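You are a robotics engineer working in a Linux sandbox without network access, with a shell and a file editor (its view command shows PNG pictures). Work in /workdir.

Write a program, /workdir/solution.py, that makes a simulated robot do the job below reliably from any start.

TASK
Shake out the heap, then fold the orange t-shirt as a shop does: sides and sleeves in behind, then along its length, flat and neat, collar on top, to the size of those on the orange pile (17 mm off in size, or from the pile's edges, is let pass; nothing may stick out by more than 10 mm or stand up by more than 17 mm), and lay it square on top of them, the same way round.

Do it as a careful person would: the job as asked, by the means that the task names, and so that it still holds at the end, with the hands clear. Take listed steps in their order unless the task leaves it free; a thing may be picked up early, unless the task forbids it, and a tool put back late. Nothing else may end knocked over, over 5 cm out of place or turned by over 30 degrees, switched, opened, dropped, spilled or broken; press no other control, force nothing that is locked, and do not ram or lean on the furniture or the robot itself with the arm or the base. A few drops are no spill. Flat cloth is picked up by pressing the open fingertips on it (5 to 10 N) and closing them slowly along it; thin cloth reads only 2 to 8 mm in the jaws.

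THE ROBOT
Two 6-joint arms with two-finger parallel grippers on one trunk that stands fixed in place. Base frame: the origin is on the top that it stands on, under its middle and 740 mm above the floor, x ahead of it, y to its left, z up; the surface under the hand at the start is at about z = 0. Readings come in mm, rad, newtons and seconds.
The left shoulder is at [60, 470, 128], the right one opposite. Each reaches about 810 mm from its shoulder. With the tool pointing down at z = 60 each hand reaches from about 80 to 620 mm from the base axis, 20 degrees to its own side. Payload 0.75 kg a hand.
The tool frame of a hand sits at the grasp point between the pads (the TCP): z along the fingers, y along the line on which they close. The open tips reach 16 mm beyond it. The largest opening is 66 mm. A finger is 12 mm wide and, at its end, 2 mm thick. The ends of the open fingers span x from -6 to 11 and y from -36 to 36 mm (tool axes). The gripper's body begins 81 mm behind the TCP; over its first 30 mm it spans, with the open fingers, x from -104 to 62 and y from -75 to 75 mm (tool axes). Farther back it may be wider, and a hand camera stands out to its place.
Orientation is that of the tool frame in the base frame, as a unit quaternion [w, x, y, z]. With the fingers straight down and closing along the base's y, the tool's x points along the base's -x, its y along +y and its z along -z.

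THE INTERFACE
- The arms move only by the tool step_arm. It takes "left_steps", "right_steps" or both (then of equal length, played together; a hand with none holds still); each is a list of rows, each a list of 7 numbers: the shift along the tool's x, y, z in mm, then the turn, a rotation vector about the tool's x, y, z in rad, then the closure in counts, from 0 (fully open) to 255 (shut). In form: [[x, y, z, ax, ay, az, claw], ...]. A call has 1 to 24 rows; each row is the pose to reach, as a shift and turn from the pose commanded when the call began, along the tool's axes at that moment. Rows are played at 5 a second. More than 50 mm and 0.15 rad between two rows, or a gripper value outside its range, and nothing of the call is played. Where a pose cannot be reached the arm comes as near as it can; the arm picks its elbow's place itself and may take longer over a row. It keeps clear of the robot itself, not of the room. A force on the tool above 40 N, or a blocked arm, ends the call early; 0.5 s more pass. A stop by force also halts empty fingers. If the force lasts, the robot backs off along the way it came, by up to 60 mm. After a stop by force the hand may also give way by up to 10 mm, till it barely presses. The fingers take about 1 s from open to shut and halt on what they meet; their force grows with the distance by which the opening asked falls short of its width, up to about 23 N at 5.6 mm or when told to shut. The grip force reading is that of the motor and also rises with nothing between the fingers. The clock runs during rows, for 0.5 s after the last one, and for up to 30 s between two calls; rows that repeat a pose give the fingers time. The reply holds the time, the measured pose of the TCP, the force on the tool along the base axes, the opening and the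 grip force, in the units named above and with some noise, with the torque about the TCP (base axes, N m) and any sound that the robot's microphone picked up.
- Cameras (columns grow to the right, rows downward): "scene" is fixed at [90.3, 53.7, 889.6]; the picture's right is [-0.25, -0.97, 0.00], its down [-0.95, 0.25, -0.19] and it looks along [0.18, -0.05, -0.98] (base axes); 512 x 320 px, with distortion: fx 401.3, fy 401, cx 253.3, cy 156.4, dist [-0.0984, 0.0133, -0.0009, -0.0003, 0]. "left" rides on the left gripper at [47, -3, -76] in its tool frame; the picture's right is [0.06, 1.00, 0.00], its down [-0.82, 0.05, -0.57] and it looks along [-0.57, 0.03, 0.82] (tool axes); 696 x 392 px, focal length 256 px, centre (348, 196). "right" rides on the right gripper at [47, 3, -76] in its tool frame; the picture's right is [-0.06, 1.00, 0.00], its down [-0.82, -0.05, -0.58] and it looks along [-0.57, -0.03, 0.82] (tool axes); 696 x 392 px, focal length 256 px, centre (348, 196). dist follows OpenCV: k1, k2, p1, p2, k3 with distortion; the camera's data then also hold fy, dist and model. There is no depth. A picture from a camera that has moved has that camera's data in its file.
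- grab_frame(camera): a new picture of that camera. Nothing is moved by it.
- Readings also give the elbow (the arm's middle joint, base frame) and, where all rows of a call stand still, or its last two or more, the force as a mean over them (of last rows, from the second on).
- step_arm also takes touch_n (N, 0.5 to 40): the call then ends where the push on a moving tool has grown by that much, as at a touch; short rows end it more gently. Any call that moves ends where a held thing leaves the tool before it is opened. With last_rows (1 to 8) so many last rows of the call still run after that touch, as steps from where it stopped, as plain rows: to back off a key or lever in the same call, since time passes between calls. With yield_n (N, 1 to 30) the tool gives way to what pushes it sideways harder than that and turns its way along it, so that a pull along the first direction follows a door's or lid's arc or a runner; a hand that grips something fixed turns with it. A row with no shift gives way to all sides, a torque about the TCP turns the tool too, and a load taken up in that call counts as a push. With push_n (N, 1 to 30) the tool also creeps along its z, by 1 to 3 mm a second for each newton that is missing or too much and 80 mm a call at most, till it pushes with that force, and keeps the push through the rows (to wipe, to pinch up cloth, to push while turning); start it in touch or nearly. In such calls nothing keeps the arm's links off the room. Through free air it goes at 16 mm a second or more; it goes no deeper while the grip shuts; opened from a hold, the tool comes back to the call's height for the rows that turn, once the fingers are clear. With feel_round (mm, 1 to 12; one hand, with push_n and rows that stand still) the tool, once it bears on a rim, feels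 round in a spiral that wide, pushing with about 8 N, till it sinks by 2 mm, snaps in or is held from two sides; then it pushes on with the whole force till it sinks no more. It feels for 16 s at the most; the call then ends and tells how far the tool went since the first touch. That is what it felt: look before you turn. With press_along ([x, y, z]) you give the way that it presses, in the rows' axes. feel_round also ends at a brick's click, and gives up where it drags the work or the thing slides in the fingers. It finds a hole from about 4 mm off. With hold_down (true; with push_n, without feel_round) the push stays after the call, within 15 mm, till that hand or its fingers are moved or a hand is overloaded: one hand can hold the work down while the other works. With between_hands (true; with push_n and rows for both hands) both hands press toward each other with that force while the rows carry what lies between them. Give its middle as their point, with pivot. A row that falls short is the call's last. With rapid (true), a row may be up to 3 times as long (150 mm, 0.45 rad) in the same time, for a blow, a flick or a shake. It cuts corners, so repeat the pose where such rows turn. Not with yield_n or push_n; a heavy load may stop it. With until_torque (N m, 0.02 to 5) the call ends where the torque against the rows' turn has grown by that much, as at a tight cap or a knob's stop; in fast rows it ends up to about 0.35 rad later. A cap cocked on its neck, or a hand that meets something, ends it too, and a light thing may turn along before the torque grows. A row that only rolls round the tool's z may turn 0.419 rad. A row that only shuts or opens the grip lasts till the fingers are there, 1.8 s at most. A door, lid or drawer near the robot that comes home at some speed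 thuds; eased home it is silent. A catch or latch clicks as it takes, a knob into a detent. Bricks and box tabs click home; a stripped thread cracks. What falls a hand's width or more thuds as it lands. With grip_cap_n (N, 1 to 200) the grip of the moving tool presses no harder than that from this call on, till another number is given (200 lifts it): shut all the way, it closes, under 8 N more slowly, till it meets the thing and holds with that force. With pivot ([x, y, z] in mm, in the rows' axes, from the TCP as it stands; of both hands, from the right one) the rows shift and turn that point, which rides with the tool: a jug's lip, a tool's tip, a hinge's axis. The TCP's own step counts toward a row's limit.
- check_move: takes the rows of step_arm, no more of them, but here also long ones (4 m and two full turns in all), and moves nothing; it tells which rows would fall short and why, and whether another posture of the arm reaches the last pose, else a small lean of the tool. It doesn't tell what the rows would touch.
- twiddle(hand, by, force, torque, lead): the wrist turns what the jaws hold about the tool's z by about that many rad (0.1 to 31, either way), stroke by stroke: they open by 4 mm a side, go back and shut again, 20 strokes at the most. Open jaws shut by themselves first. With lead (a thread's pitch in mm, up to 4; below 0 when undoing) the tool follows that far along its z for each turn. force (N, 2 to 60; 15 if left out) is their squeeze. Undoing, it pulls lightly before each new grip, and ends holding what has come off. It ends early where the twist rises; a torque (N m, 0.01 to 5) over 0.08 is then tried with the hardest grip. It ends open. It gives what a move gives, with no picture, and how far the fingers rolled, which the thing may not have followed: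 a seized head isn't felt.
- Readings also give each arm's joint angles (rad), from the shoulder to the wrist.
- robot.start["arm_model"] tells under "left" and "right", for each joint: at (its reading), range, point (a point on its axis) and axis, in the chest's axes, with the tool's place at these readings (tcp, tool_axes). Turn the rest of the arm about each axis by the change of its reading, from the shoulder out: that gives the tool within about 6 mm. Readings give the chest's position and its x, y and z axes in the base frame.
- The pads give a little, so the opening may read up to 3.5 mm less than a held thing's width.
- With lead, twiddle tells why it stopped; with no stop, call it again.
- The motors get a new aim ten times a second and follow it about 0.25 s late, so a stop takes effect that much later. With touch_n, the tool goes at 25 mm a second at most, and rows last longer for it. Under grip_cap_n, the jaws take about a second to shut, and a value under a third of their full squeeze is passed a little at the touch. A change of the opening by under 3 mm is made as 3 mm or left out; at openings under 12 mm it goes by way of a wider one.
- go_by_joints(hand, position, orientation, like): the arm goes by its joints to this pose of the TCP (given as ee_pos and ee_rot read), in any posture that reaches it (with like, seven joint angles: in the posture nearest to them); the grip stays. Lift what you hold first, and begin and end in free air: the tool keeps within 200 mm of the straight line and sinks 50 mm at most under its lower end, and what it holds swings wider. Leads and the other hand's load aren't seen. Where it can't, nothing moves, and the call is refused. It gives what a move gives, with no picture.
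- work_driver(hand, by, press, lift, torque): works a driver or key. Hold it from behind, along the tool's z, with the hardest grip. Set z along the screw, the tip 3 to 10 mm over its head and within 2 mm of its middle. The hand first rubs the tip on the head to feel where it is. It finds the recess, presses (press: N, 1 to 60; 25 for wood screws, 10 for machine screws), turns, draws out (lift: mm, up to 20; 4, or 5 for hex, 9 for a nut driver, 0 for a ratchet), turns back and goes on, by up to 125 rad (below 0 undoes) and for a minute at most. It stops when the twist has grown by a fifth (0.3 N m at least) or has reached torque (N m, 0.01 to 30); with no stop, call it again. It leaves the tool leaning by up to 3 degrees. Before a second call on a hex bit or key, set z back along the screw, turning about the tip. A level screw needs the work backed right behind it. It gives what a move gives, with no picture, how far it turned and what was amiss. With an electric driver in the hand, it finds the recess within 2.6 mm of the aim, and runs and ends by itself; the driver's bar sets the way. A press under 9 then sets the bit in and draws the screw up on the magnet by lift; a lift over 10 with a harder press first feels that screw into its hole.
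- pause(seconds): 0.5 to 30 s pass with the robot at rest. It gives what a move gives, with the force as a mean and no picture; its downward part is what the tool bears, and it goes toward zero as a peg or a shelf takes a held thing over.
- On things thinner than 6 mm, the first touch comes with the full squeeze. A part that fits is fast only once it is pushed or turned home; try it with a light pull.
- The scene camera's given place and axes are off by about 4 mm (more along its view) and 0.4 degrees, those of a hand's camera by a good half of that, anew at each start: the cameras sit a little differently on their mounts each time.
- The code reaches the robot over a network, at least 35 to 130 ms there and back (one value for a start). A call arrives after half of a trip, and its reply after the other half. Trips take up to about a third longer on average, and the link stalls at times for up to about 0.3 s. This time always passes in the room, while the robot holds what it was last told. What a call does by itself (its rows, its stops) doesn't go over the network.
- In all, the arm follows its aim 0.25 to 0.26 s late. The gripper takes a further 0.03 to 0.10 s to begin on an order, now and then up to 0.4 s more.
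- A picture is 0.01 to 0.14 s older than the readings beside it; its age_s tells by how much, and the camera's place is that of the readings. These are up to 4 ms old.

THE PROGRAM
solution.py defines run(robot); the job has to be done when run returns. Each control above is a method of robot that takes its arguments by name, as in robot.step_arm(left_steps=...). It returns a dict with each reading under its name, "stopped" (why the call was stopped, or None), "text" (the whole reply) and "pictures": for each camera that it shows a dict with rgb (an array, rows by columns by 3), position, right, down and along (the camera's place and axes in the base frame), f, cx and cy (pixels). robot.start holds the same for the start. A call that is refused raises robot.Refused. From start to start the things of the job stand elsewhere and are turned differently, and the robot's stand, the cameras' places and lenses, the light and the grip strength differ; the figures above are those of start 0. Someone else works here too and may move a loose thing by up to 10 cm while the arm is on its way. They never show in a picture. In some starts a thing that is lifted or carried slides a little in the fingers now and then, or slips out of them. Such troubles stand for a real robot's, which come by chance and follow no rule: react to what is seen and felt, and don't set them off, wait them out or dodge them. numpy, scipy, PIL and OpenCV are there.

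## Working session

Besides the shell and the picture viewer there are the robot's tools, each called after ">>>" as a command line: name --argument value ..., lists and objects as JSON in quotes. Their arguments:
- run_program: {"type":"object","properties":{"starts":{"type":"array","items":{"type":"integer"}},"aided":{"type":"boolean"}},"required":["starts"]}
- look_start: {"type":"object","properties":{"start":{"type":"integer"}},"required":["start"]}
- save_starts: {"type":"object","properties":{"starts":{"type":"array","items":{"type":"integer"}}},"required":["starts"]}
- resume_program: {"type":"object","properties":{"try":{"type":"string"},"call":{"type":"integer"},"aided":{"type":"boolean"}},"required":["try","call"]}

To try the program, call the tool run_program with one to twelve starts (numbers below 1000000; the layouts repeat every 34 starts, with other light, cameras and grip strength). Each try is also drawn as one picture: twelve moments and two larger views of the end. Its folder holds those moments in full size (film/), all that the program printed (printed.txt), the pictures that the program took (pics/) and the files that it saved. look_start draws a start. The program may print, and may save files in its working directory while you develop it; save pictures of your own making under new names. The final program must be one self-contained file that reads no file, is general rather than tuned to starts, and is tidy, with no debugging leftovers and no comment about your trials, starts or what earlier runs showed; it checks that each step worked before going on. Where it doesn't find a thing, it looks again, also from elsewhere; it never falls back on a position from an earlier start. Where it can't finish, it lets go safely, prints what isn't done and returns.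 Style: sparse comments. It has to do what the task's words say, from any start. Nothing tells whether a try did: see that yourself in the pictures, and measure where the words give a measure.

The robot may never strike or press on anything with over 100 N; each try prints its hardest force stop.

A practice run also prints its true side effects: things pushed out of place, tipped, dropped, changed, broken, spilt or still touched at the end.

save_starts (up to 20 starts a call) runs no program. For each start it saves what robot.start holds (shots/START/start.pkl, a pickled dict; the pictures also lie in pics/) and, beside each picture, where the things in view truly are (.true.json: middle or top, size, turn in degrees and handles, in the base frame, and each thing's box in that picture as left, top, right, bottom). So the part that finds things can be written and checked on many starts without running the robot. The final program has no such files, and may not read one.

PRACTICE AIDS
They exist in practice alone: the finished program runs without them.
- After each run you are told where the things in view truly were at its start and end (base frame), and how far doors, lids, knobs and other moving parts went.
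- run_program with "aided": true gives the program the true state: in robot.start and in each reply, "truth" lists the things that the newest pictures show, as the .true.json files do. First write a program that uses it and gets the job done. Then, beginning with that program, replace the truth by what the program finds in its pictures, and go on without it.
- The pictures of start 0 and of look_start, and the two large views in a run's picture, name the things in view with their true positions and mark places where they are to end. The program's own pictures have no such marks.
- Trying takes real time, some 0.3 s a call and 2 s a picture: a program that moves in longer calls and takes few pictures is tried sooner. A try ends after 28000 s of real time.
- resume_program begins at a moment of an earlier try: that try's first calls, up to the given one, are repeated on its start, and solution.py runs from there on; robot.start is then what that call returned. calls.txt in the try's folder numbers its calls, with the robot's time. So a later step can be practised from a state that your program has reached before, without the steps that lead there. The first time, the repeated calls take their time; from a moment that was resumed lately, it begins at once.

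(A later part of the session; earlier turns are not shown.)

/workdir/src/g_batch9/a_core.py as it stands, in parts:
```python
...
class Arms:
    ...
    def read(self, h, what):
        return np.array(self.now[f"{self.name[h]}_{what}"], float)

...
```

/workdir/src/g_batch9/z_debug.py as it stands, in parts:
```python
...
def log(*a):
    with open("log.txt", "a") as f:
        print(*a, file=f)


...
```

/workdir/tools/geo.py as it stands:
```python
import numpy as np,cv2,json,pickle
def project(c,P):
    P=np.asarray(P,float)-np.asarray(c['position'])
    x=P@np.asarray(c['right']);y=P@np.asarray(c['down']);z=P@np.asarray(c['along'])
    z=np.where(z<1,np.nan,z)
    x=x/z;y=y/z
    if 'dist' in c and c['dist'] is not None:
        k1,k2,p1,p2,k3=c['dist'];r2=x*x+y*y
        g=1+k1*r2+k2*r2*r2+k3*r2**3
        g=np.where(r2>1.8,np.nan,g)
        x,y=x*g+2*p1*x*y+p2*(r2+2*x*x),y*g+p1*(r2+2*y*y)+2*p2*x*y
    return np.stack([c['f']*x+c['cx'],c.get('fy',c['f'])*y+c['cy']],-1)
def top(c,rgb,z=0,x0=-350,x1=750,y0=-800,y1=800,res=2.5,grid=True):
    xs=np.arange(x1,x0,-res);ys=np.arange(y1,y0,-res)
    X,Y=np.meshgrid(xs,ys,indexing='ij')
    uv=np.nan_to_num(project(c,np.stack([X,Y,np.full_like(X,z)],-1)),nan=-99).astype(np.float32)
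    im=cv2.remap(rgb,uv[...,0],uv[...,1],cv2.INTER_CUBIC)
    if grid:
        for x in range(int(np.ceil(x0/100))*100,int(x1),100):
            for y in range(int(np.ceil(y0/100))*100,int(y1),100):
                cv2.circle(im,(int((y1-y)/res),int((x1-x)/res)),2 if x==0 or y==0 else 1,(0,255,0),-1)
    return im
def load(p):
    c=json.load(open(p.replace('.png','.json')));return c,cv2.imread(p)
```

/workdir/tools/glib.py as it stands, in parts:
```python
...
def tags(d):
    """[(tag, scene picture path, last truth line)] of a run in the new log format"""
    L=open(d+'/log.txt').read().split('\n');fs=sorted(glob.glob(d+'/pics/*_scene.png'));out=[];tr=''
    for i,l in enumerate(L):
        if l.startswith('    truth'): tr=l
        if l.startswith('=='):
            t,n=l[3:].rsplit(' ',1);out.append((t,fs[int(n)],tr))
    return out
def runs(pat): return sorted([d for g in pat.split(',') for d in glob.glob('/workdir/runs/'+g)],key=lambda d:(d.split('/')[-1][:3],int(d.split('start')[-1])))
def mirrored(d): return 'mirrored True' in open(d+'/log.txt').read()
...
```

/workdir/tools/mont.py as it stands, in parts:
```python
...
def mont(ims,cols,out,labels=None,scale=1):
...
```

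View /workdir/view/a.png

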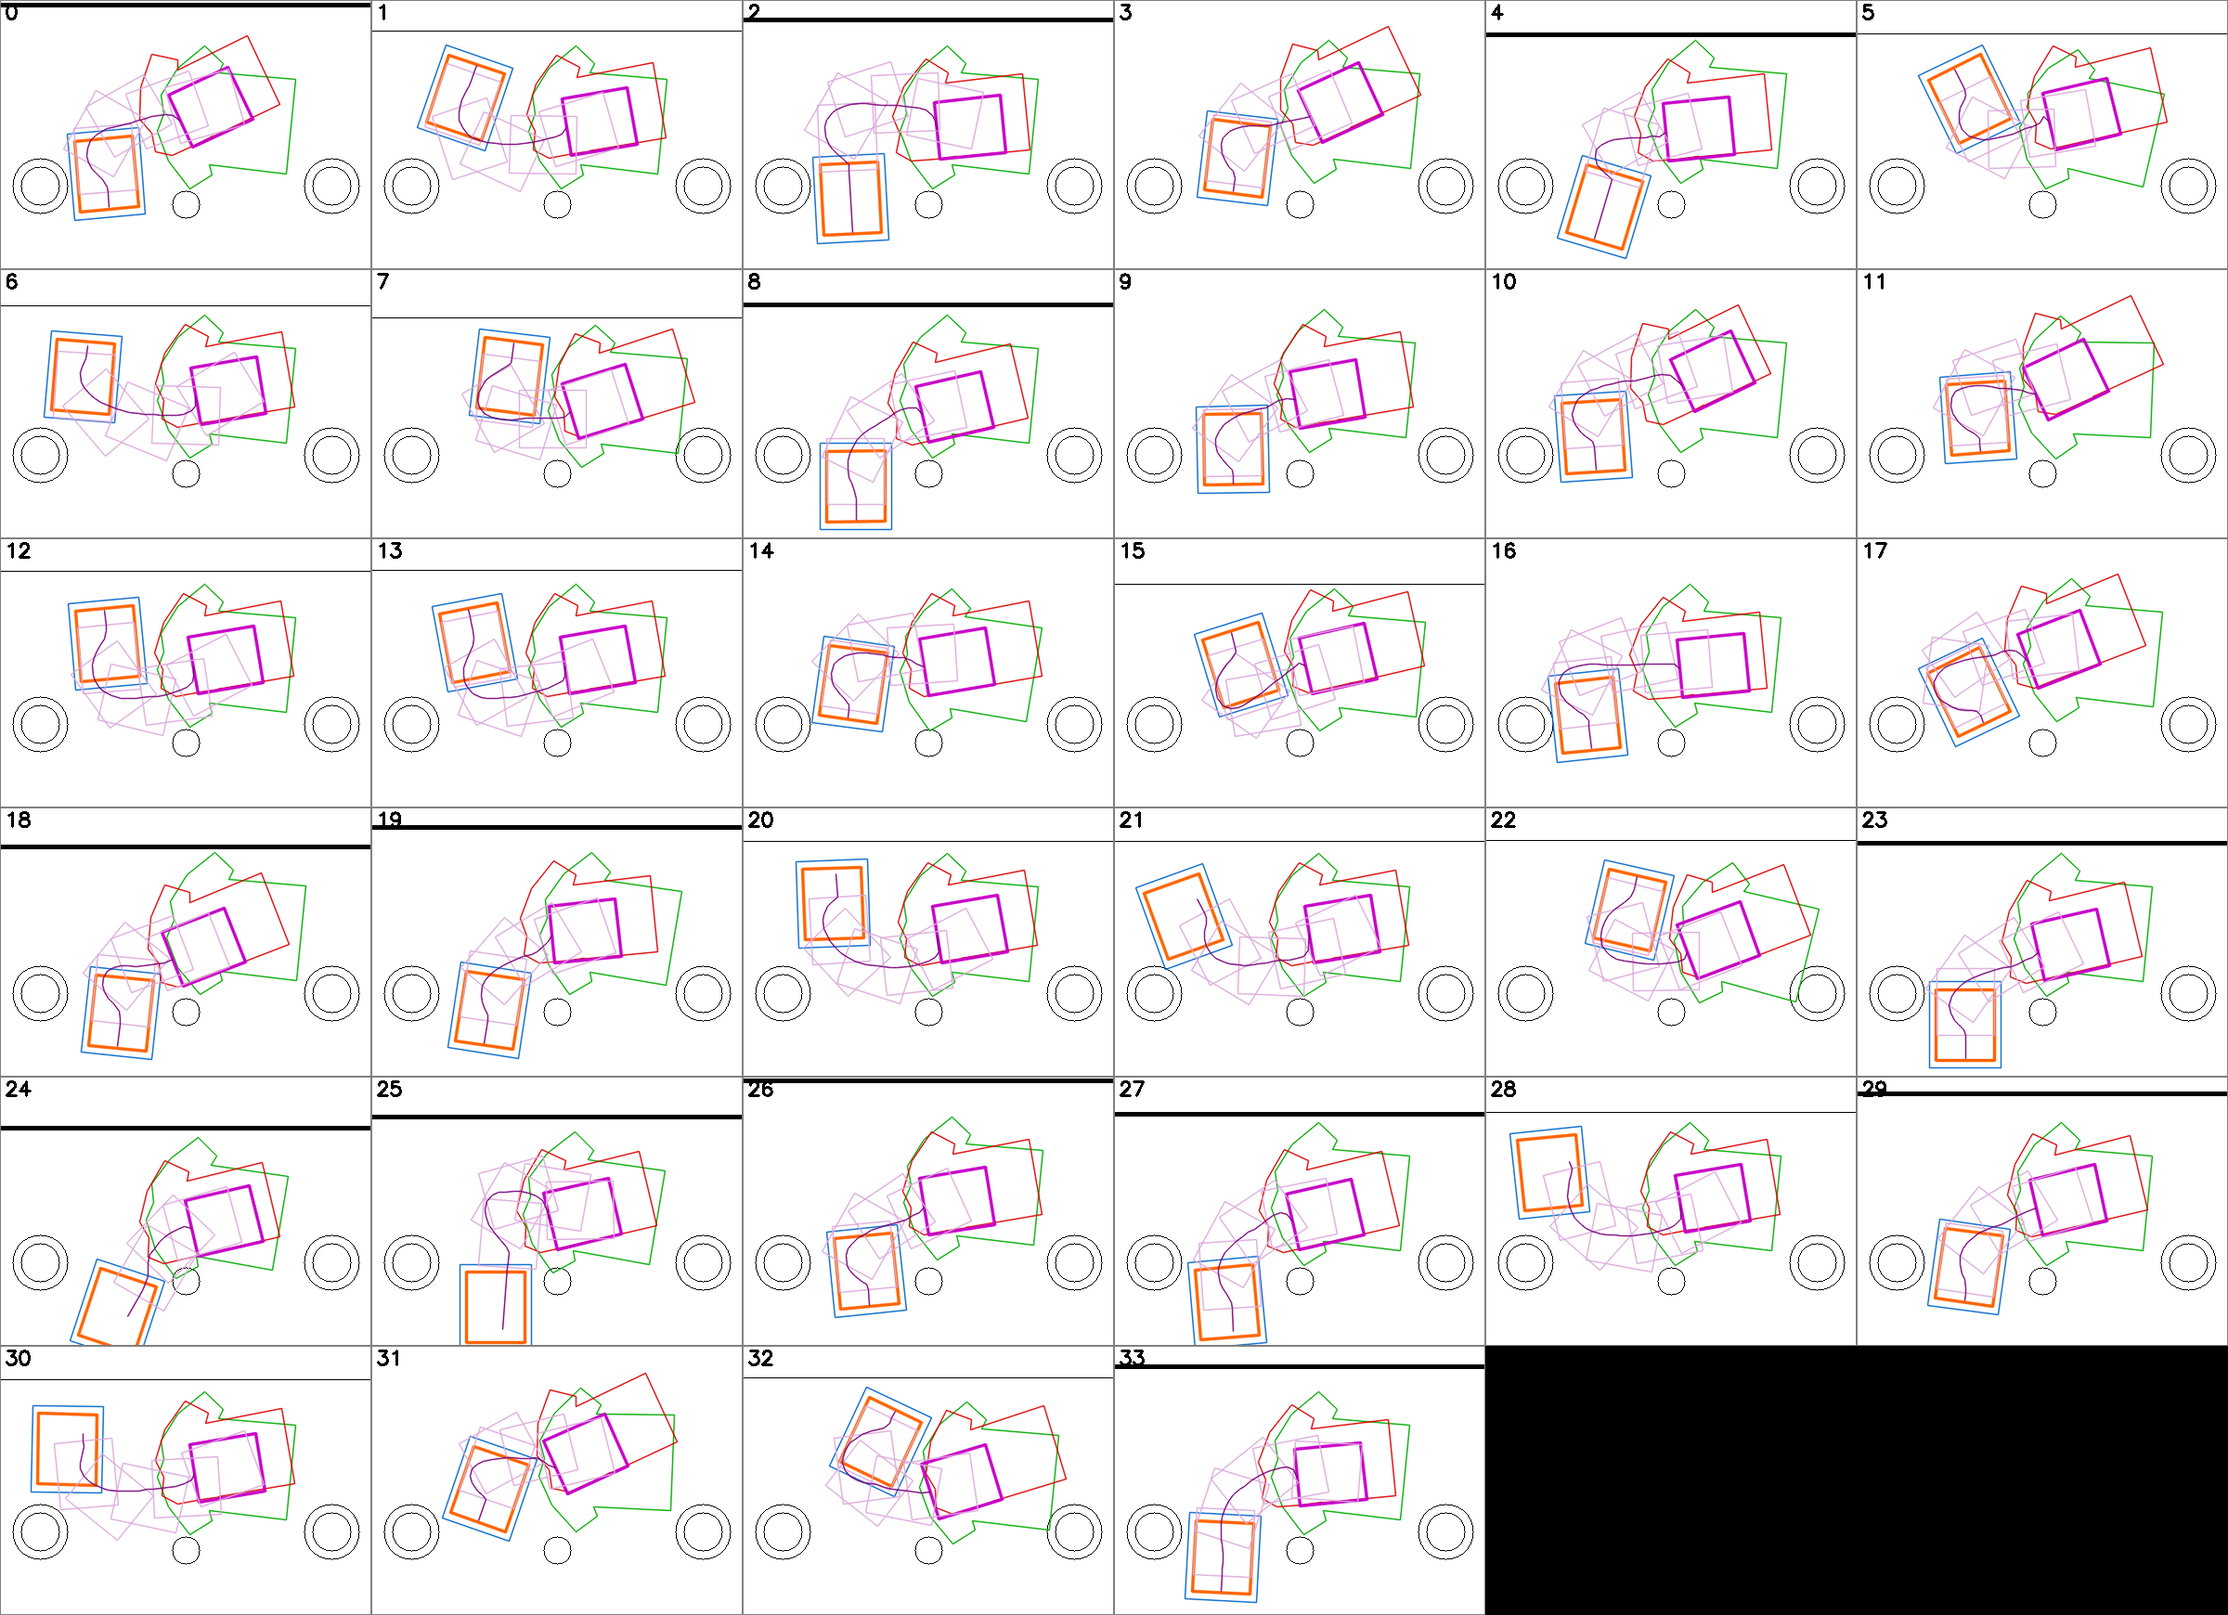

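```bash
cd /workdir; for d in runs/031_* runs/033_*; do echo $d $(grep -h "^room" $d/log.txt) $(grep -h "^pile hand" $d/log.txt | head -1| cut -c1-40) $(grep -h "    place" $d/log.txt); done
```

```text
runs/031_start578 room 638.0 True mirrored True pile hand [106. 255.] 0.045 scene [ 98. place [ 215. -150.] 0.3 cost 0 place [ 252. -340.] -0.1 cost 10 place [ 388. -282.] 0.37 cost 68
runs/031_start579 room 550.0 False mirrored False pile hand [341. 298.] 2.771 scene [346. place [ 215. -150.] 0.3 cost 0 place [ 252. -358.] -0.1 cost 11 place [ 306. -336.] 0.17 cost 69
runs/031_start581 room 750.0 True mirrored True pile hand [135. 189.] -0.167 scene [145. place [ 215. -150.] 0.3 cost 0 place [ 252. -372.] -0.1 cost 16 place [ 438. -350.] 0.44 cost 80
runs/031_start583 room 560.0 False mirrored False pile hand [344. 228.] -2.763 scene [349. place [ 215. -150.] 0.1 cost 6 place [ 252. -340.] -0.1 cost 10 place [ 356. -382.] 0.23 cost 81
runs/031_start586 room 538.0 True mirrored True pile hand [-26. 206.] 0.0 scene [-30. 22 place [ 115. -150.] 0.3 cost 8 place [ 252. -340.] -0.1 cost 10 place [ 270. -300.] 0.23 cost 84
runs/031_start588 room 740.0 True mirrored True pile hand [117. 256.] 0.015 scene [114. place [ 215. -150.] 0.3 cost 0 place [ 252. -340.] -0.1 cost 10 place [ 406. -282.] 0.44 cost 67
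runs/031_start590 room 554.0 False mirrored False pile hand [329. 248.] -3.027 scene [325. place [ 215. -150.] 0.3 cost 0 place [ 252. -340.] -0.1 cost 10 place [ 306. -332.] 0.17 cost 74
runs/031_start595 room 738.0 True mirrored True pile hand [146. 196.] 0.452 scene [157. place [ 215. -150.] 0.3 cost 0 place [ 270. -372.] -0.1 cost 13 place [ 402. -300.] 0.37 cost 68
runs/031_start597 room 598.0 True mirrored True pile hand [ 6. 232.] -0.125 scene [ 7. place [ 165. -150.] 0.3 cost 4 place [ 238. -376.] -0.16 cost 16 place [ 288. -314.] 0.1 cost 70
runs/031_start599 room 544.0 False mirrored False pile hand [310. 364.] -2.729 scene [308. place [ 215. -150.] 0.3 cost 0 place [ 252. -358.] -0.1 cost 11 place [ 306. -336.] 0.17 cost 69
runs/031_start602 room 486.0 True mirrored True pile hand [-104. 250.] -0.342 scene [-1 place [ 65. -168.] 0.3 cost 15 place [ 156. -308.] -0.23 cost 17 place [ 234. -282.] 0.23 cost 102
runs/031_start609 room 746.0 True mirrored True pile hand [209. 234.] -0.327 scene [193. place [ 215. -150.] 0.24 cost 2 place [ 252. -354.] -0.1 cost 12 place [ 406. -350.] 0.37 cost 76
runs/033_start616 room 534.0 True mirrored True pile hand [-16. 214.] -0.293 scene [-18. place [ 115. -150.] 0.3 cost 8 place [ 256. -354.] -0.1 cost 10 place [ 252. -300.] 0.1 cost 92
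runs/033_start623 room 742.0 True mirrored True pile hand [179. 194.] 0.085 scene [170. place [ 233. -150.] 0.24 cost 3 place [ 270. -372.] -0.1 cost 13 place [ 402. -368.] 0.3 cost 80
runs/033_start625 room 554.0 False mirrored False pile hand [361. 266.] -2.885 scene [330. place [ 215. -150.] 0.3 cost 0 place [ 252. -340.] -0.1 cost 10 place [ 270. -314.] 0.1 cost 69
runs/033_start627 room 506.0 False mirrored False pile hand [243. 184.] -2.84 scene [258. place [ 201. -214.] 0.3 cost 11 place [ 206. -408.] -0.16 cost 25 place [ 338. -400.] 0.23 cost 89
runs/033_start628 room 694.0 True mirrored True pile hand [ 64. 231.] 0.092 scene [ 84. place [ 215. -150.] 0.3 cost 0 place [ 252. -340.] -0.1 cost 10 place [ 270. -300.] 0.1 cost 69
runs/033_start634 room 542.0 False mirrored False pile hand [326. 130.] 2.909 scene [328. place [ 165. -250.] 0.3 cost 16 place [ 170. -440.] -0.23 cost 38 place [ 370. -382.] 0.77 cost 123
runs/033_start637 room 542.0 True mirrored True pile hand [-62. 227.] -0.037 scene [-84. place [ 115. -150.] 0.3 cost 8 place [ 252. -340.] -0.1 cost 10 place [ 270. -300.] 0.24 cost 75
runs/033_start638 room 636.0 True mirrored True pile hand [ 56. 222.] 0.07 scene [ 28. 1 place [ 215. -150.] 0.3 cost 0 place [ 270. -372.] -0.1 cost 13 place [ 388. -314.] 0.37 cost 73
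runs/033_start639 room 544.0 True mirrored True pile hand [-52. 268.] 0.078 scene [-64. place [ 115. -150.] 0.3 cost 8 place [ 234. -340.] -0.17 cost 11 place [ 270. -300.] 0.23 cost 76
runs/033_start640 room 544.0 False mirrored False pile hand [323. 407.] -3.057 scene [347. place [ 215. -150.] 0.3 cost 0 place [ 252. -340.] -0.1 cost 11 place [ 306. -336.] 0.17 cost 69
runs/033_start642 room 542.0 False mirrored False pile hand [294. 386.] 3.113 scene [325. place [ 215. -150.] 0.3 cost 0 place [ 252. -340.] -0.1 cost 10 place [ 306. -336.] 0.17 cost 69
runs/033_start645 room 596.0 True mirrored True pile hand [-43. 234.] -0.059 scene [-24. place [ 165. -150.] 0.3 cost 4 place [ 252. -340.] -0.1 cost 10 place [ 270. -300.] 0.1 cost 69
```

```bash
cd /workdir; for d in runs/02[3-9]_* runs/03*; do n=${d##*start}; l=$((n%34)); case $l in 7|15|22|32|5) echo "$d L$l $(grep -h "    place" $d/log.txt | tr '\n' ' ')"; grep -hE "^(fit|line|apart|hem corner|size|TROUBLE|neck)" $d/log.txt | cut -c1-110 | head -14 | sed 's/^/      /';; esac; done; cat tools/grid.py
```

```text
runs/024_start209 L5     place [ 233. -200.] 0.35 cost 5     place [ 380. -354.] 0.23 cost 24     place [ 338. -382.] 0.23 cost 62 
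      fit 0.48 [ 364. -368.] 0.34
      TROUBLE the fingers did not get the cloth
runs/024_start211 L7     place [ 183. -250.] 0.35 cost 9     place [ 348. -422.] 0.44 cost 57     place [ 320. -450.] 0.23 cost 78 
      fit 0.45 [ 308. -441.] 0.5
      fit 0.63 [ 289. -491.] 0.21
      fit 0.58 [ 331. -529.] 0.49
      TROUBLE the shirt does not come to lie flat
runs/026_start481 L5     place [ 215. -200.] 0.35 cost 4     place [ 374. -340.] 0.23 cost 37     place [ 338. -382.] 0.23 cost 62 
      fit 0.68 [ 265. -388.] -0.12
      neckline 0.03
      line [[-0.0, 99.0], [347.0, 125.0], [342.0, 83.0]] length 348
      apart 328
      fit 0.66 [ 269. -386.] -0.05
      neckline 0.0
      line [[-0.0, 93.0], [365.0, 126.0], [362.0, 84.0]] length 367
      apart 350
      fit 0.81 [ 326. -386.] 0.09
      neckline 0.0
      line [[0.0, 90.0], [408.0, 96.0], [422.0, 57.0]] length 408
      apart 378
      fit 0.84 [ 319. -371.] 0.2
      neckline 0.0434
runs/026_start483 L7     place [ 165. -250.] 0.35 cost 9     place [ 342. -426.] 0.36 cost 87     place [ 320. -432.] 0.37 cost 76 
      fit 0.5 [ 314. -455.] 0.39
      neckline 0.0
      line [[2.0, 97.0], [276.0, 98.0], [285.0, 56.0]] length 274
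      apart 249
      fit 0.64 [ 258. -438.] 0.2
      neckline 0.0
      line [[-0.0, 96.0], [298.0, 124.0], [297.0, 83.0]] length 299
      apart 283
      fit 0.59 [ 274. -449.] 0.09
      neckline 0.0221
      line [[-1.0, 97.0], [345.0, 124.0], [339.0, 83.0]] length 346
      apart 327
      fit 0.63 [ 262. -440.] 0.23
      neckline 0.0
runs/026_start498 L22     place [ 215. -250.] 0.35 cost 8     place [ 360. -422.] 0.3 cost 70     place [ 320. -450.] 0.23 cost 75 
      fit 0.67 [ 328. -468.] 0.22
      neckline 0.0
      line [[-0.0, 97.0], [328.0, 126.0], [327.0, 84.0]] length 329
      apart 315
      fit 0.61 [ 322. -442.] 0.1
      neckline 0.0
      line [[-0.0, 94.0], [311.0, 113.0], [316.0, 71.0]] length 312
      apart 303
      fit 0.68 [ 327. -439.] 0.2
      neckline 0.0193
      line [[-1.0, 93.0], [339.0, 125.0], [334.0, 82.0]] length 342
      apart 339
      fit 0.64 [ 327. -429.] 0.25
      neckline 0.0
runs/027_start517 L7     place [ 183. -232.] 0.3 cost 13     place [ 188. -408.] -0.16 cost 27     place [ 338. -414.] 0.37 cost 71 
      fit 0.78 [ 149. -386.] -0.3
      neckline 0.0039
      line [[2.0, 93.0], [405.0, 85.0], [426.0, 49.0]] length 404
      apart 383
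      fit 0.75 [ 326. -418.] 0.65
      neckline 0.0126
      line [[22.0, 95.0], [400.0, 110.0], [429.0, 79.0]] length 379
      apart 365
      fit 0.69 [ 317. -401.] 0.54
      neckline 0.0023
      TROUBLE experiment
runs/029_start549 L5     place [ 233. -150.] 0.17 cost 5     place [ 206. -358.] -0.23 cost 16     place [ 338. -382.] 0.23 cost 62 
      fit 0.85 [ 171. -359.] -0.42 area 138
      neckline 0.0092
      line [[2.0, 93.0], [410.0, 90.0], [433.0, 45.0]] length 408
      apart 369
      fit 0.9 [ 308. -356.] 0.23 area 108
      neckline 0.0219
      line [[-1.0, 94.0], [410.0, 90.0], [431.0, 45.0]] length 411
      apart 373
      fit 0.91 [ 307. -367.] 0.23 area 104
      neckline 0.0
      hem corner [-157.  243.] cuff [124. 301.]
      size 427 178 stray 2 4 [ 308. -360.] 0.16
      size 234 185 stray 5 1 [270.  66.] 3.12
runs/031_start583 L5     place [ 215. -150.] 0.1 cost 6     place [ 252. -340.] -0.1 cost 10     place [ 356. -382.] 0.23 cost 81 
      fit 0.84 [ 236. -343.] -0.24 area 140
      neckline 0.0096
      line [[1.0, 93.0], [401.0, 82.0], [411.0, 33.0]] length 400
      apart 359
      fit 0.78 [ 356. -380.] 0.27 area 102
      neckline 0.0338
      line [[3.0, 91.0], [404.0, 84.0], [426.0, 38.0]] length 401
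      apart 366
      fit 0.8 [ 375. -381.] 0.34 area 100
      neckline 0.0017
      hem corner [-161.  262.] cuff [ 91. 274.]
      size 423 179 stray 5 2 [ 361. -375.] 0.2
      size 201 185 stray 0 0 [295. -23.] -3.13
runs/033_start627 L15     place [ 201. -214.] 0.3 cost 11     place [ 206. -408.] -0.16 cost 25     place [ 338. -400.] 0.23 cost 89 
      fit 0.76 [ 174. -400.] -0.32 area 131
      neckline 0.0039
      line [[14.0, 90.0], [407.0, 77.0], [429.0, 36.0]] length 394
      apart 355
      fit 0.7 [ 278. -421.] 0.22 area 92
      neckline 0.042
      line [[11.0, 81.0], [398.0, 110.0], [425.0, 73.0]] length 388
      apart 347
      fit 0.77 [ 336. -436.] 0.43 area 88
      neckline 0.0
      hem corner [-182.  257.] cuff [-194.  250.]
      TROUBLE an arm did not get where it should
      TROUBLE an arm did not get where it should
      TROUBLE an arm did not get where it should
runs/033_start634 L22     place [ 165. -250.] 0.3 cost 16     place [ 170. -440.] -0.23 cost 38     place [ 370. -382.] 0.77 cost 123 
      fit 0.74 [ 139. -428.] -0.4 area 129
      neckline 0.0023
      line [[4.0, 83.0], [408.0, 100.0], [428.0, 57.0]] length 405
      apart 367
      fit 0.55 [ 390. -313.] 1.28 area 99
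      neckline 0.0382
      line [[-0.0, 83.0], [396.0, 101.0], [431.0, 70.0]] length 396
      apart 362
      fit 0.53 [ 353. -411.] 0.98 area 70
      TROUBLE the shirt does not lie spread out
      TROUBLE the shirt slipped out of a hand
      TROUBLE the shirt slipped out of a hand
      TROUBLE an arm did not get where it should
import sys; sys.path.insert(0,'/workdir/tools')
from geo import *; from mont import mont; import glib
# grid.py '016_*' 'tag,tag#1,tag#-1' x0 x1 y0 y1 res cols [z]: tagged scene pictures, in the mirrored world
want=sys.argv[2].split(','); a=[float(v) for v in sys.argv[3:]];ims=[];lab=[]
for d in glib.runs(sys.argv[1]):
    T=glib.tags(d)
    for t in want:
        t,_,n=t.partition('#');ks=[x for x in T if x[0]==t]
        if ks and len(ks)>int(n or 0):
            _,f,tr=ks[int(n or 0)];c=glib.cam(f,glib.mirrored(d))
            ims.append(top(c,c['rgb'][...,::-1].copy(),a[6] if len(a)>6 else 0,*a[:5])); lab.append(d.split('start')[-1]+' '+t+' '+tr.split('top ')[-1])
mont(ims,int(a[5]),'/workdir/view/a.png',lab)
```

```bash
cd /workdir; cat > tools/grid2.py <<'E'
import sys; sys.path.insert(0,'/workdir/tools')
from geo import *; from mont import mont; import glib
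# grid2.py 'pat,pat' 'tag,tag#1' x0 x1 y0 y1 res cols
want=sys.argv[2].split(','); a=[float(v) for v in sys.argv[3:]];ims=[];lab=[]
for d in [d for p in sys.argv[1].split(',') for d in glib.runs(p)]:
    T=glib.tags(d)
    for t in want:
        t,_,n=t.partition('#');ks=[x for x in T if x[0]==t]
        if ks and len(ks)>int(n or 0):
            _,f,tr=ks[int(n or 0)];c=glib.cam(f,glib.mirrored(d))
            ims.append(top(c,c['rgb'][...,::-1].copy(),a[6] if len(a)>6 else 0,*a[:5])); lab.append(d.split('start')[-1]+' '+t+n+' '+tr.split('top ')[-1])
mont(ims,int(a[5]),'/workdir/view/a.png',lab)
E
python3 tools/grid2.py '027_start517,033_start627,033_start634,031_start583' 'dropped,flat,flat#1,flat#2' -20 600 -600 320 2.0 4
```

```text
(no output)
```

View /workdir/view/a.png

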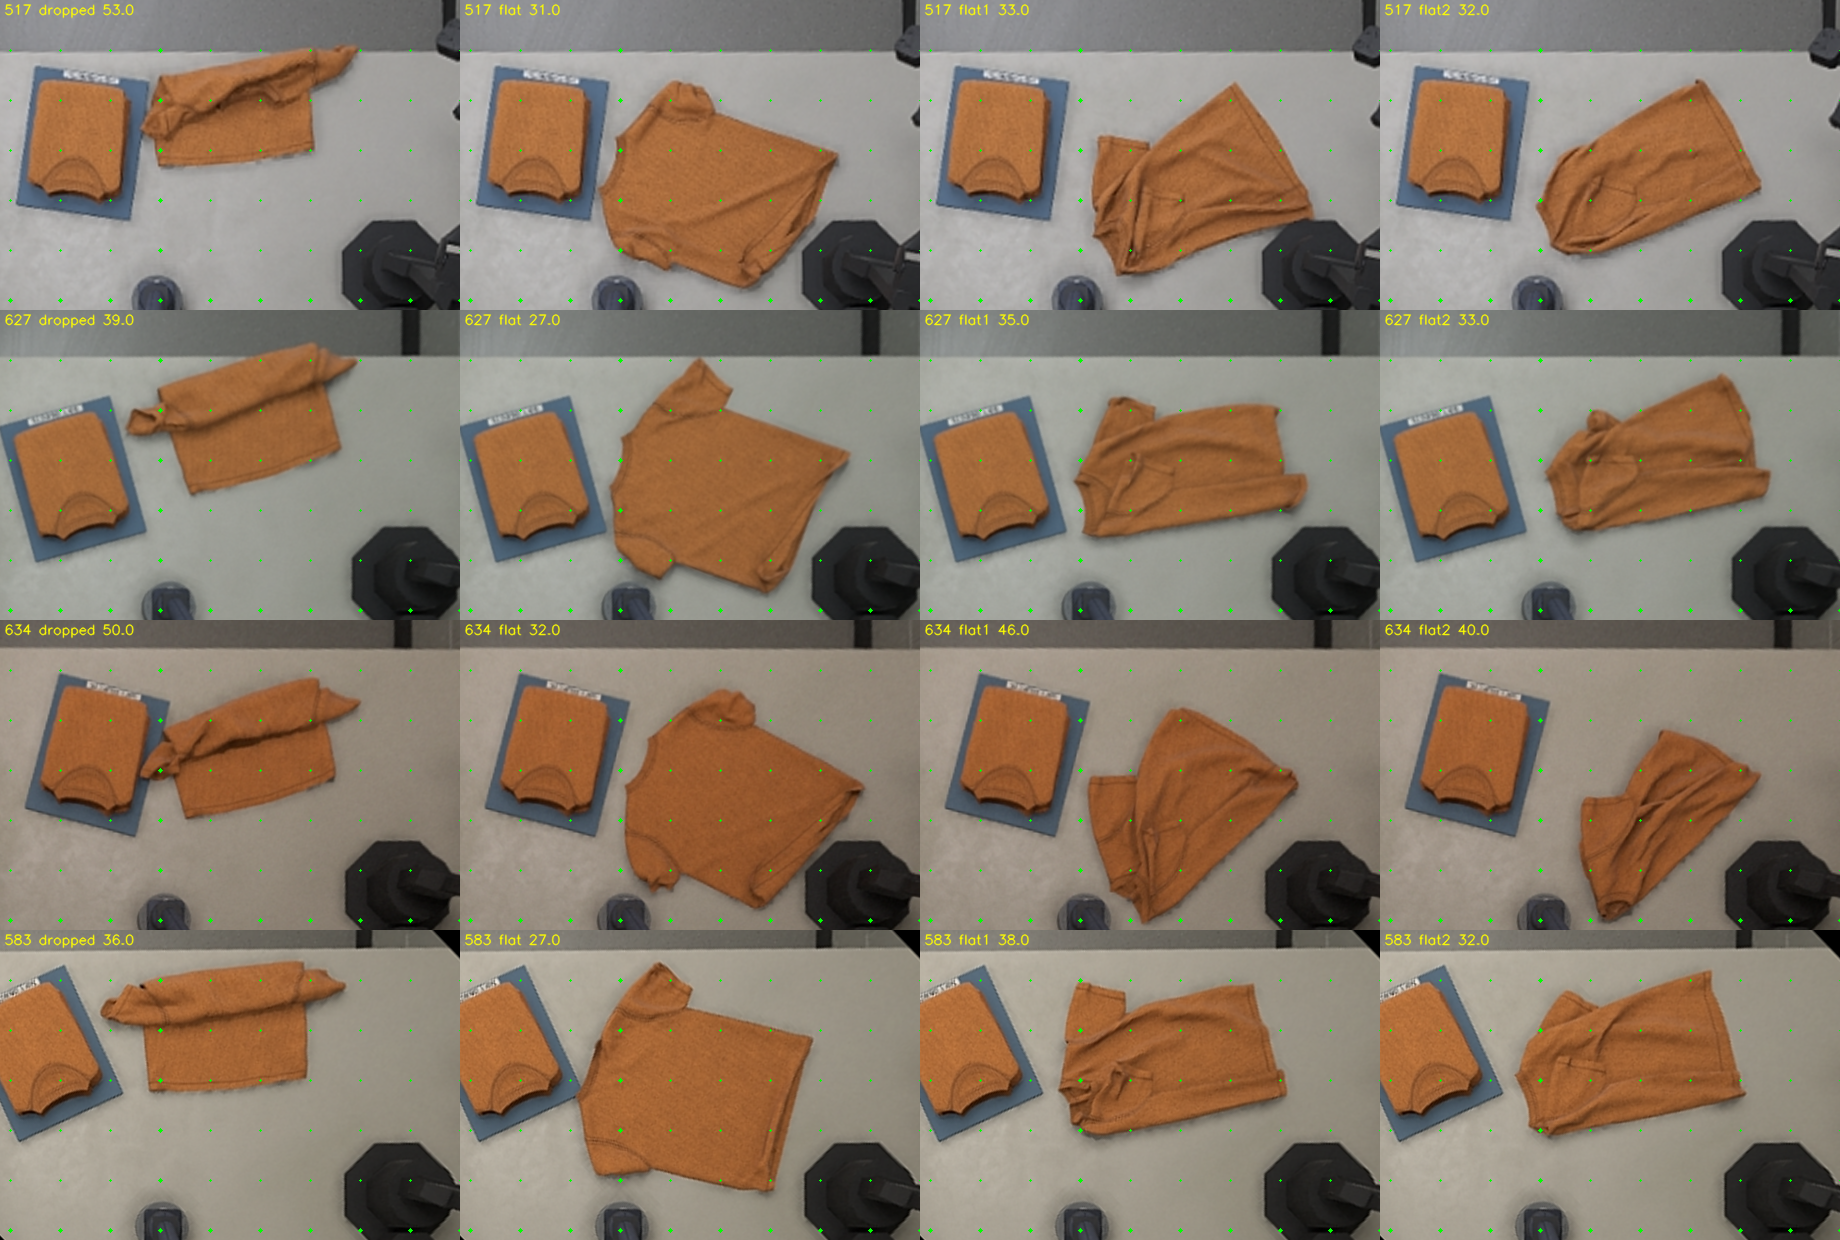

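```bash
cd /workdir; cat > tools/turnstat.py <<'E'
import sys,re,glob,numpy as np
sys.path.insert(0,'/workdir/tools'); import glib
SH={'l':np.array([60,470,128.]),'r':np.array([60,-470,128.])}
for d in [d for p in sys.argv[1].split(',') for d in glib.runs(p)]:
    L=open(d+'/log.txt').read().split('\n')
    room=[l for l in L if l.startswith('room')][0].split(); lim=float(room[1]); wall=room[2]=='True'
    pl=[l for l in L if l.startswith('    place')][2]
    x,y,a=map(float,re.findall(r'-?\d+\.\d*',pl)[:3]); v=np.array([np.cos(a),np.sin(a)]);u=np.array([-v[1],v[0]]);o=np.array([x,y])
    out=[]
    for i,l in enumerate(L):
        if l.startswith('apart'):
            rap=[k for k in range(i) if "rapid" in L[k]][-1]
            prev=[k for k in range(rap) if L[k].startswith('[t=')][-1]
            m=re.findall(r'(left|right) \[(-?\d+),(-?\d+),(-?\d+)\] e\[(-?\d+),(-?\d+)',L[prev])
            far=[round(float((np.array([int(k[1]),int(k[2])])-o)@v)) for k in m]
            f=[k for k in L[i:] if k.startswith('fit')]
            tight=[k.split()[1][0]+k.split()[2] for k in L[prev:i] if 'TIGHT' in k]
            if f:
                w=f[0].split(); out.append(f"far{far[0]} {l.split()[1]} fit {w[1]} area {w[-1]} dy {float(w[-3])-a:+.2f} {' '.join(tight)}")
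    hc=[l[11:] for l in L if l.startswith('hem corner')][:1]
    print(d[-3:],'L%d'%(int(d.split('start')[1])%34),int(lim),'W' if wall else 'o',(x,y,a),'|',' | '.join(out[:3]),hc)
E
python3 tools/turnstat.py '029_*,031_*,033_*'
```

```text
Traceback (most recent call last):
  File "/workdir/tools/turnstat.py", line 19, in <module>
    w=f[0].split(); out.append(f"far{far[0]} {l.split()[1]} fit {w[1]} area {w[-1]} dy {float(w[-3])-a:+.2f} {' '.join(tight)}")
                                     ~~~^^^
IndexError: list index out of range
```

```bash
cd /workdir; sed -i 's/if L\[k\].startswith(.\[t=.)\]\[-1\]/if L[k].startswith("[t=") and "left" in L[k]][-1]/; s/far{far\[0\]}/far{far[:1]}/' tools/turnstat.py; python3 tools/turnstat.py '029_*,031_*,033_*'; grep -n -B12 "^apart" runs/033_start627/log.txt | grep -v truth | cut -c1-200 | head -14
```

```text
108-[t=99.5 r=670] 5r ['rapid'] | l [351,-17,385] e[3,4,8] op 4.4 F[-5,8,-8] | r [432,-363,385] e[-4,-2,5] op 3.9 F[-9,0,-10]
110-[t=101.0 r=686] 4r  | l [443,5,385] e[-3,4,9] op 4.4 F[1,-1,4] | r [524,-341,385] e[-3,-1,7] op 3.9 F[-2,0,0]
112-[t=104.5 r=727] 14r ['rapid'] | l [179,-57,26] e[5,6,6] op 4.4 F[-1,-1,2] | r [260,-403,26] e[4,-1,7] op 3.9 F[0,1,2]
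114-[t=105.7 r=745] 2r  | l [159,-66,3] e[7,9,6] op 4.4 F[0,9,3] | r [241,-405,2] e[4,0,9] op 3.6 F[-4,1,12]
116-[t=107.2 r=771] 5r  | l [156,-31,16] e[6,7,-2] op 33.8 F[0,-9,4] | r [248,-440,12] e[-1,0,6] op 33.8 F[-6,2,-1]
118-[t=108.4 r=783] 3r  | l [156,-31,106] e[2,10,-16] op 34.3 F[0,-1,-4] | r [248,-440,102] e[-2,-1,-1] op 33.8 F[1,0,-5]
120:apart 355
--
140-[t=129.1 r=905] 5r ['rapid'] | l [353,-25,385] e[1,5,0] op 2.9 F[-5,9,-9] | r [432,-363,385] e[-4,0,4] op 3.6 F[-8,-1,-10]
142-[t=130.3 r=916] 3r  | l [445,-4,385] e[-4,5,3] op 2.9 F[-1,1,1] | r [524,-341,385] e[-6,-1,3] op 3.4 F[-9,-1,-8]
144-[t=133.8 r=956] 14r ['rapid'] | l [181,-66,26] e[7,8,3] op 2.9 F[0,-2,2] | r [260,-403,26] e[1,-3,8] op 3.4 F[-2,2,2]
146-[t=135.0 r=967] 2r  | l [159,-77,6] e[6,9,1] op 2.9 F[0,10,2] | r [244,-404,1] e[3,-2,9] op 3.4 F[-5,-2,17]
148-[t=136.5 r=982] 5r  | l [156,-41,18] e[5,6,-6] op 33.8 F[0,-13,3] | r [251,-438,11] e[-1,-2,6] op 34.3 F[-5,3,0]
150-[t=137.7 r=991] 3r  | l [156,-41,108] e[5,11,-22] op 34.1 F[0,-1,-4] | r [251,-438,101] e[-2,-2,-3] op 34.3 F[1,0,-4]Traceback (most recent call last):
  File "/workdir/tools/turnstat.py", line 13, in <module>
    prev=[k for k in range(rap) if L[k].startswith("[t=") and "left" in L[k]][-1]
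         ~~~~~~~~~~~~~~~~~~~~~~~~~~~~~~~~~~~~~~~~~~~~~~~~~~~~~~~~~~~~~~~~~~~~^^^^
IndexError: list index out of range
```

```bash
cd /workdir; sed -i 's/ and "left" in L\[k\]//; s/(left|right) /(l|r) /' tools/turnstat.py; python3 tools/turnstat.py '029_*,031_*,033_*'
```

```text
544 L0 646 W (320.0, -318.0, 0.23) | far[295] 388 fit 0.9 area 114 dy +0.00  ['[-188.  251.] cuff [111. 339.]']
545 L1 552 o (270.0, -318.0, 0.1) | far[305] 389 fit 0.87 area 111 dy -0.02  | far[306] 395 fit 0.91 area 111 dy -0.04  ['[-189.  252.] cuff [110. 337.]']
546 L2 598 W (320.0, -300.0, 0.23) | far[245] 389 fit 0.87 area 111 dy -0.02  ['[-178.  245.] cuff [112. 332.]']
547 L3 750 W (438.0, -364.0, 0.44) | far[245] 391 fit 0.9 area 109 dy -0.02  ['[-190.  244.] cuff [ 92. 323.]']
548 L4 556 W (288.0, -332.0, 0.17) | far[235] 387 fit 0.78 area 108 dy -0.12  ['[-187.  218.] cuff [114. 340.]']
549 L5 546 o (338.0, -382.0, 0.23) | far[235] 369 fit 0.9 area 108 dy +0.00  | far[235] 373 fit 0.91 area 104 dy +0.00  ['[-157.  243.] cuff [124. 301.]']
553 L9 700 W (420.0, -314.0, 0.37) | far[255] 391 fit 0.85 area 108 dy -0.03  ['[-187.  229.] cuff [100. 332.]']
554 L10 746 W (402.0, -282.0, 0.43) | far[281] 383 fit 0.94 area 112 dy +0.09  ['[-189.  261.] cuff [107. 330.]']
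556 L12 548 o (302.0, -332.0, 0.17) | far[270] 385 fit 0.75 area 110 dy -0.06  | far[270] 395 fit 0.91 area 107 dy +0.03  ['[-214.  242.] cuff [ 82. 319.]']
557 L13 550 o (338.0, -314.0, 0.24) | far[240] 384 fit 0.88 area 110 dy -0.07  | far[240] 390 fit 0.88 area 105 dy +0.09  ['[-164.  256.] cuff [115. 308.]']
564 L20 542 o (270.0, -318.0, 0.1) | far[295] 390 fit 0.88 area 112 dy -0.05  | far[295] 393 fit 0.91 area 110 dy +0.05  ['[-174.  263.] cuff [112. 324.]']
568 L24 504 W (234.0, -282.0, 0.23) | far[240] 385 fit 0.83 area 109 dy -0.04  ['[-197.  230.] cuff [ 93. 330.]']
578 L0 638 W (388.0, -282.0, 0.37) | far[230] 385 fit 0.89 area 103 dy +0.02  ['[-207.  231.] cuff [ 83. 314.]']
579 L1 550 o (306.0, -336.0, 0.17) | far[270] 383 fit 0.85 area 111 dy +0.02  | far[270] 383 fit 0.92 area 110 dy -0.02  ['[-214.  245.] cuff [ 80. 327.]']
581 L3 750 W (438.0, -350.0, 0.44) | far[245] 388 fit 0.83 area 112 dy +0.01  ['[-191.  236.] cuff [110. 338.]']
583 L5 560 o (356.0, -382.0, 0.23) | far[235] 359 fit 0.78 area 102 dy +0.04  | far[235] 366 fit 0.8 area 100 dy +0.11  ['[-161.  262.] cuff [ 91. 274.]']
586 L8 538 W (270.0, -300.0, 0.23) | far[235] 375 fit 0.75 area 104 dy -0.07  ['[-176.  212.] cuff [111. 328.]']
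588 L10 740 W (406.0, -282.0, 0.44) | far[280] 384 fit 0.94 area 110 dy +0.07  ['[-186.  255.] cuff [ 98. 327.]']
590 L12 554 o (306.0, -332.0, 0.17) | far[275] 376 fit 0.82 area 115 dy -0.09  | far[276] 396 fit 0.83 area 107 dy +0.17  ['[-179.  269.] cuff [ 83. 306.]']
595 L17 738 W (402.0, -300.0, 0.37) | far[275] 376 fit 0.81 area 104 dy +0.01  ['[-185.  227.] cuff [111. 320.]']
597 L19 598 W (288.0, -314.0, 0.1) | far[275] 382 fit 0.71 area 105 dy -0.11  | far[275] 383 fit 0.91 area 106 dy -0.06  | far[275] 392 fit 0.9 area 109 dy -0.02  ['[-179.  243.] cuff [117. 328.]']
599 L21 544 o (306.0, -336.0, 0.17) | far[265] 394 fit 0.87 area 108 dy +0.00  | far[265] 398 fit 0.89 area 107 dy +0.14  ['[-194.  262.] cuff [ 81. 318.]']
602 L24 486 W (234.0, -282.0, 0.23) | far[220] 391 fit 0.82 area 102 dy -0.05  ['[-160.  222.] cuff [133. 317.]']
609 L31 746 W (406.0, -350.0, 0.37) | far[270] 381 fit 0.8 area 108 dy +0.01  ['[-172.  240.] cuff [104. 324.]']
616 L4 534 W (252.0, -300.0, 0.1) | far[245] 385 fit 0.8 area 107 dy -0.10  ['[-178.  224.] cuff [128. 330.]']
623 L11 742 W (402.0, -368.0, 0.3) | far[270] 375 fit 0.89 area 103 dy -0.01  ['[-173.  241.] cuff [ 96. 310.]']
625 L13 554 o (270.0, -314.0, 0.1) | far[310] 388 fit 0.84 area 110 dy -0.02  | far[310] 387 fit 0.92 area 108 dy -0.04  ['[-175.  239.] cuff [117. 328.]']
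627 L15 506 o (338.0, -400.0, 0.23) | far[195] 355 fit 0.7 area 92 dy -0.01  | far[194] 347 fit 0.77 area 88 dy +0.20  ['[-182.  257.] cuff [-194.  250.]']
628 L16 694 W (270.0, -300.0, 0.1) | far[320] 389 fit 0.91 area 113 dy +0.03  ['[-186.  259.] cuff [117. 334.]']
634 L22 542 o (370.0, -382.0, 0.77) | far[-77] 367 fit 0.55 area 99 dy +0.51 r-10 | far[-77] 362 fit 0.53 area 70 dy +0.21 r-10 []
637 L25 542 W (270.0, -300.0, 0.24) | far[240] 384 fit 0.85 area 107 dy -0.03  ['[-195.  225.] cuff [ 99. 327.]']
638 L26 636 W (388.0, -314.0, 0.37) | far[225] 387 fit 0.85 area 100 dy +0.00  ['[-185.  208.] cuff [ 95. 309.]']
639 L27 544 W (270.0, -300.0, 0.23) | far[245] 397 fit 0.77 area 106 dy +0.02  ['[-199.  216.] cuff [ 89. 331.]']
640 L28 544 o (306.0, -336.0, 0.17) | far[265] 396 fit 0.81 area 108 dy +0.01  | far[265] 406 fit 0.8 area 102 dy +0.19  ['[-154.  260.] cuff [ 85. 300.]']
642 L30 542 o (306.0, -336.0, 0.17) | far[260] 399 fit 0.85 area 109 dy +0.04  | far[260] 401 fit 0.85 area 106 dy +0.11  ['[-190.  256.] cuff [ 78. 310.]']
645 L33 596 W (270.0, -300.0, 0.1) | far[290] 385 fit 0.88 area 112 dy -0.01  ['[-182.  254.] cuff [121. 332.]']
```

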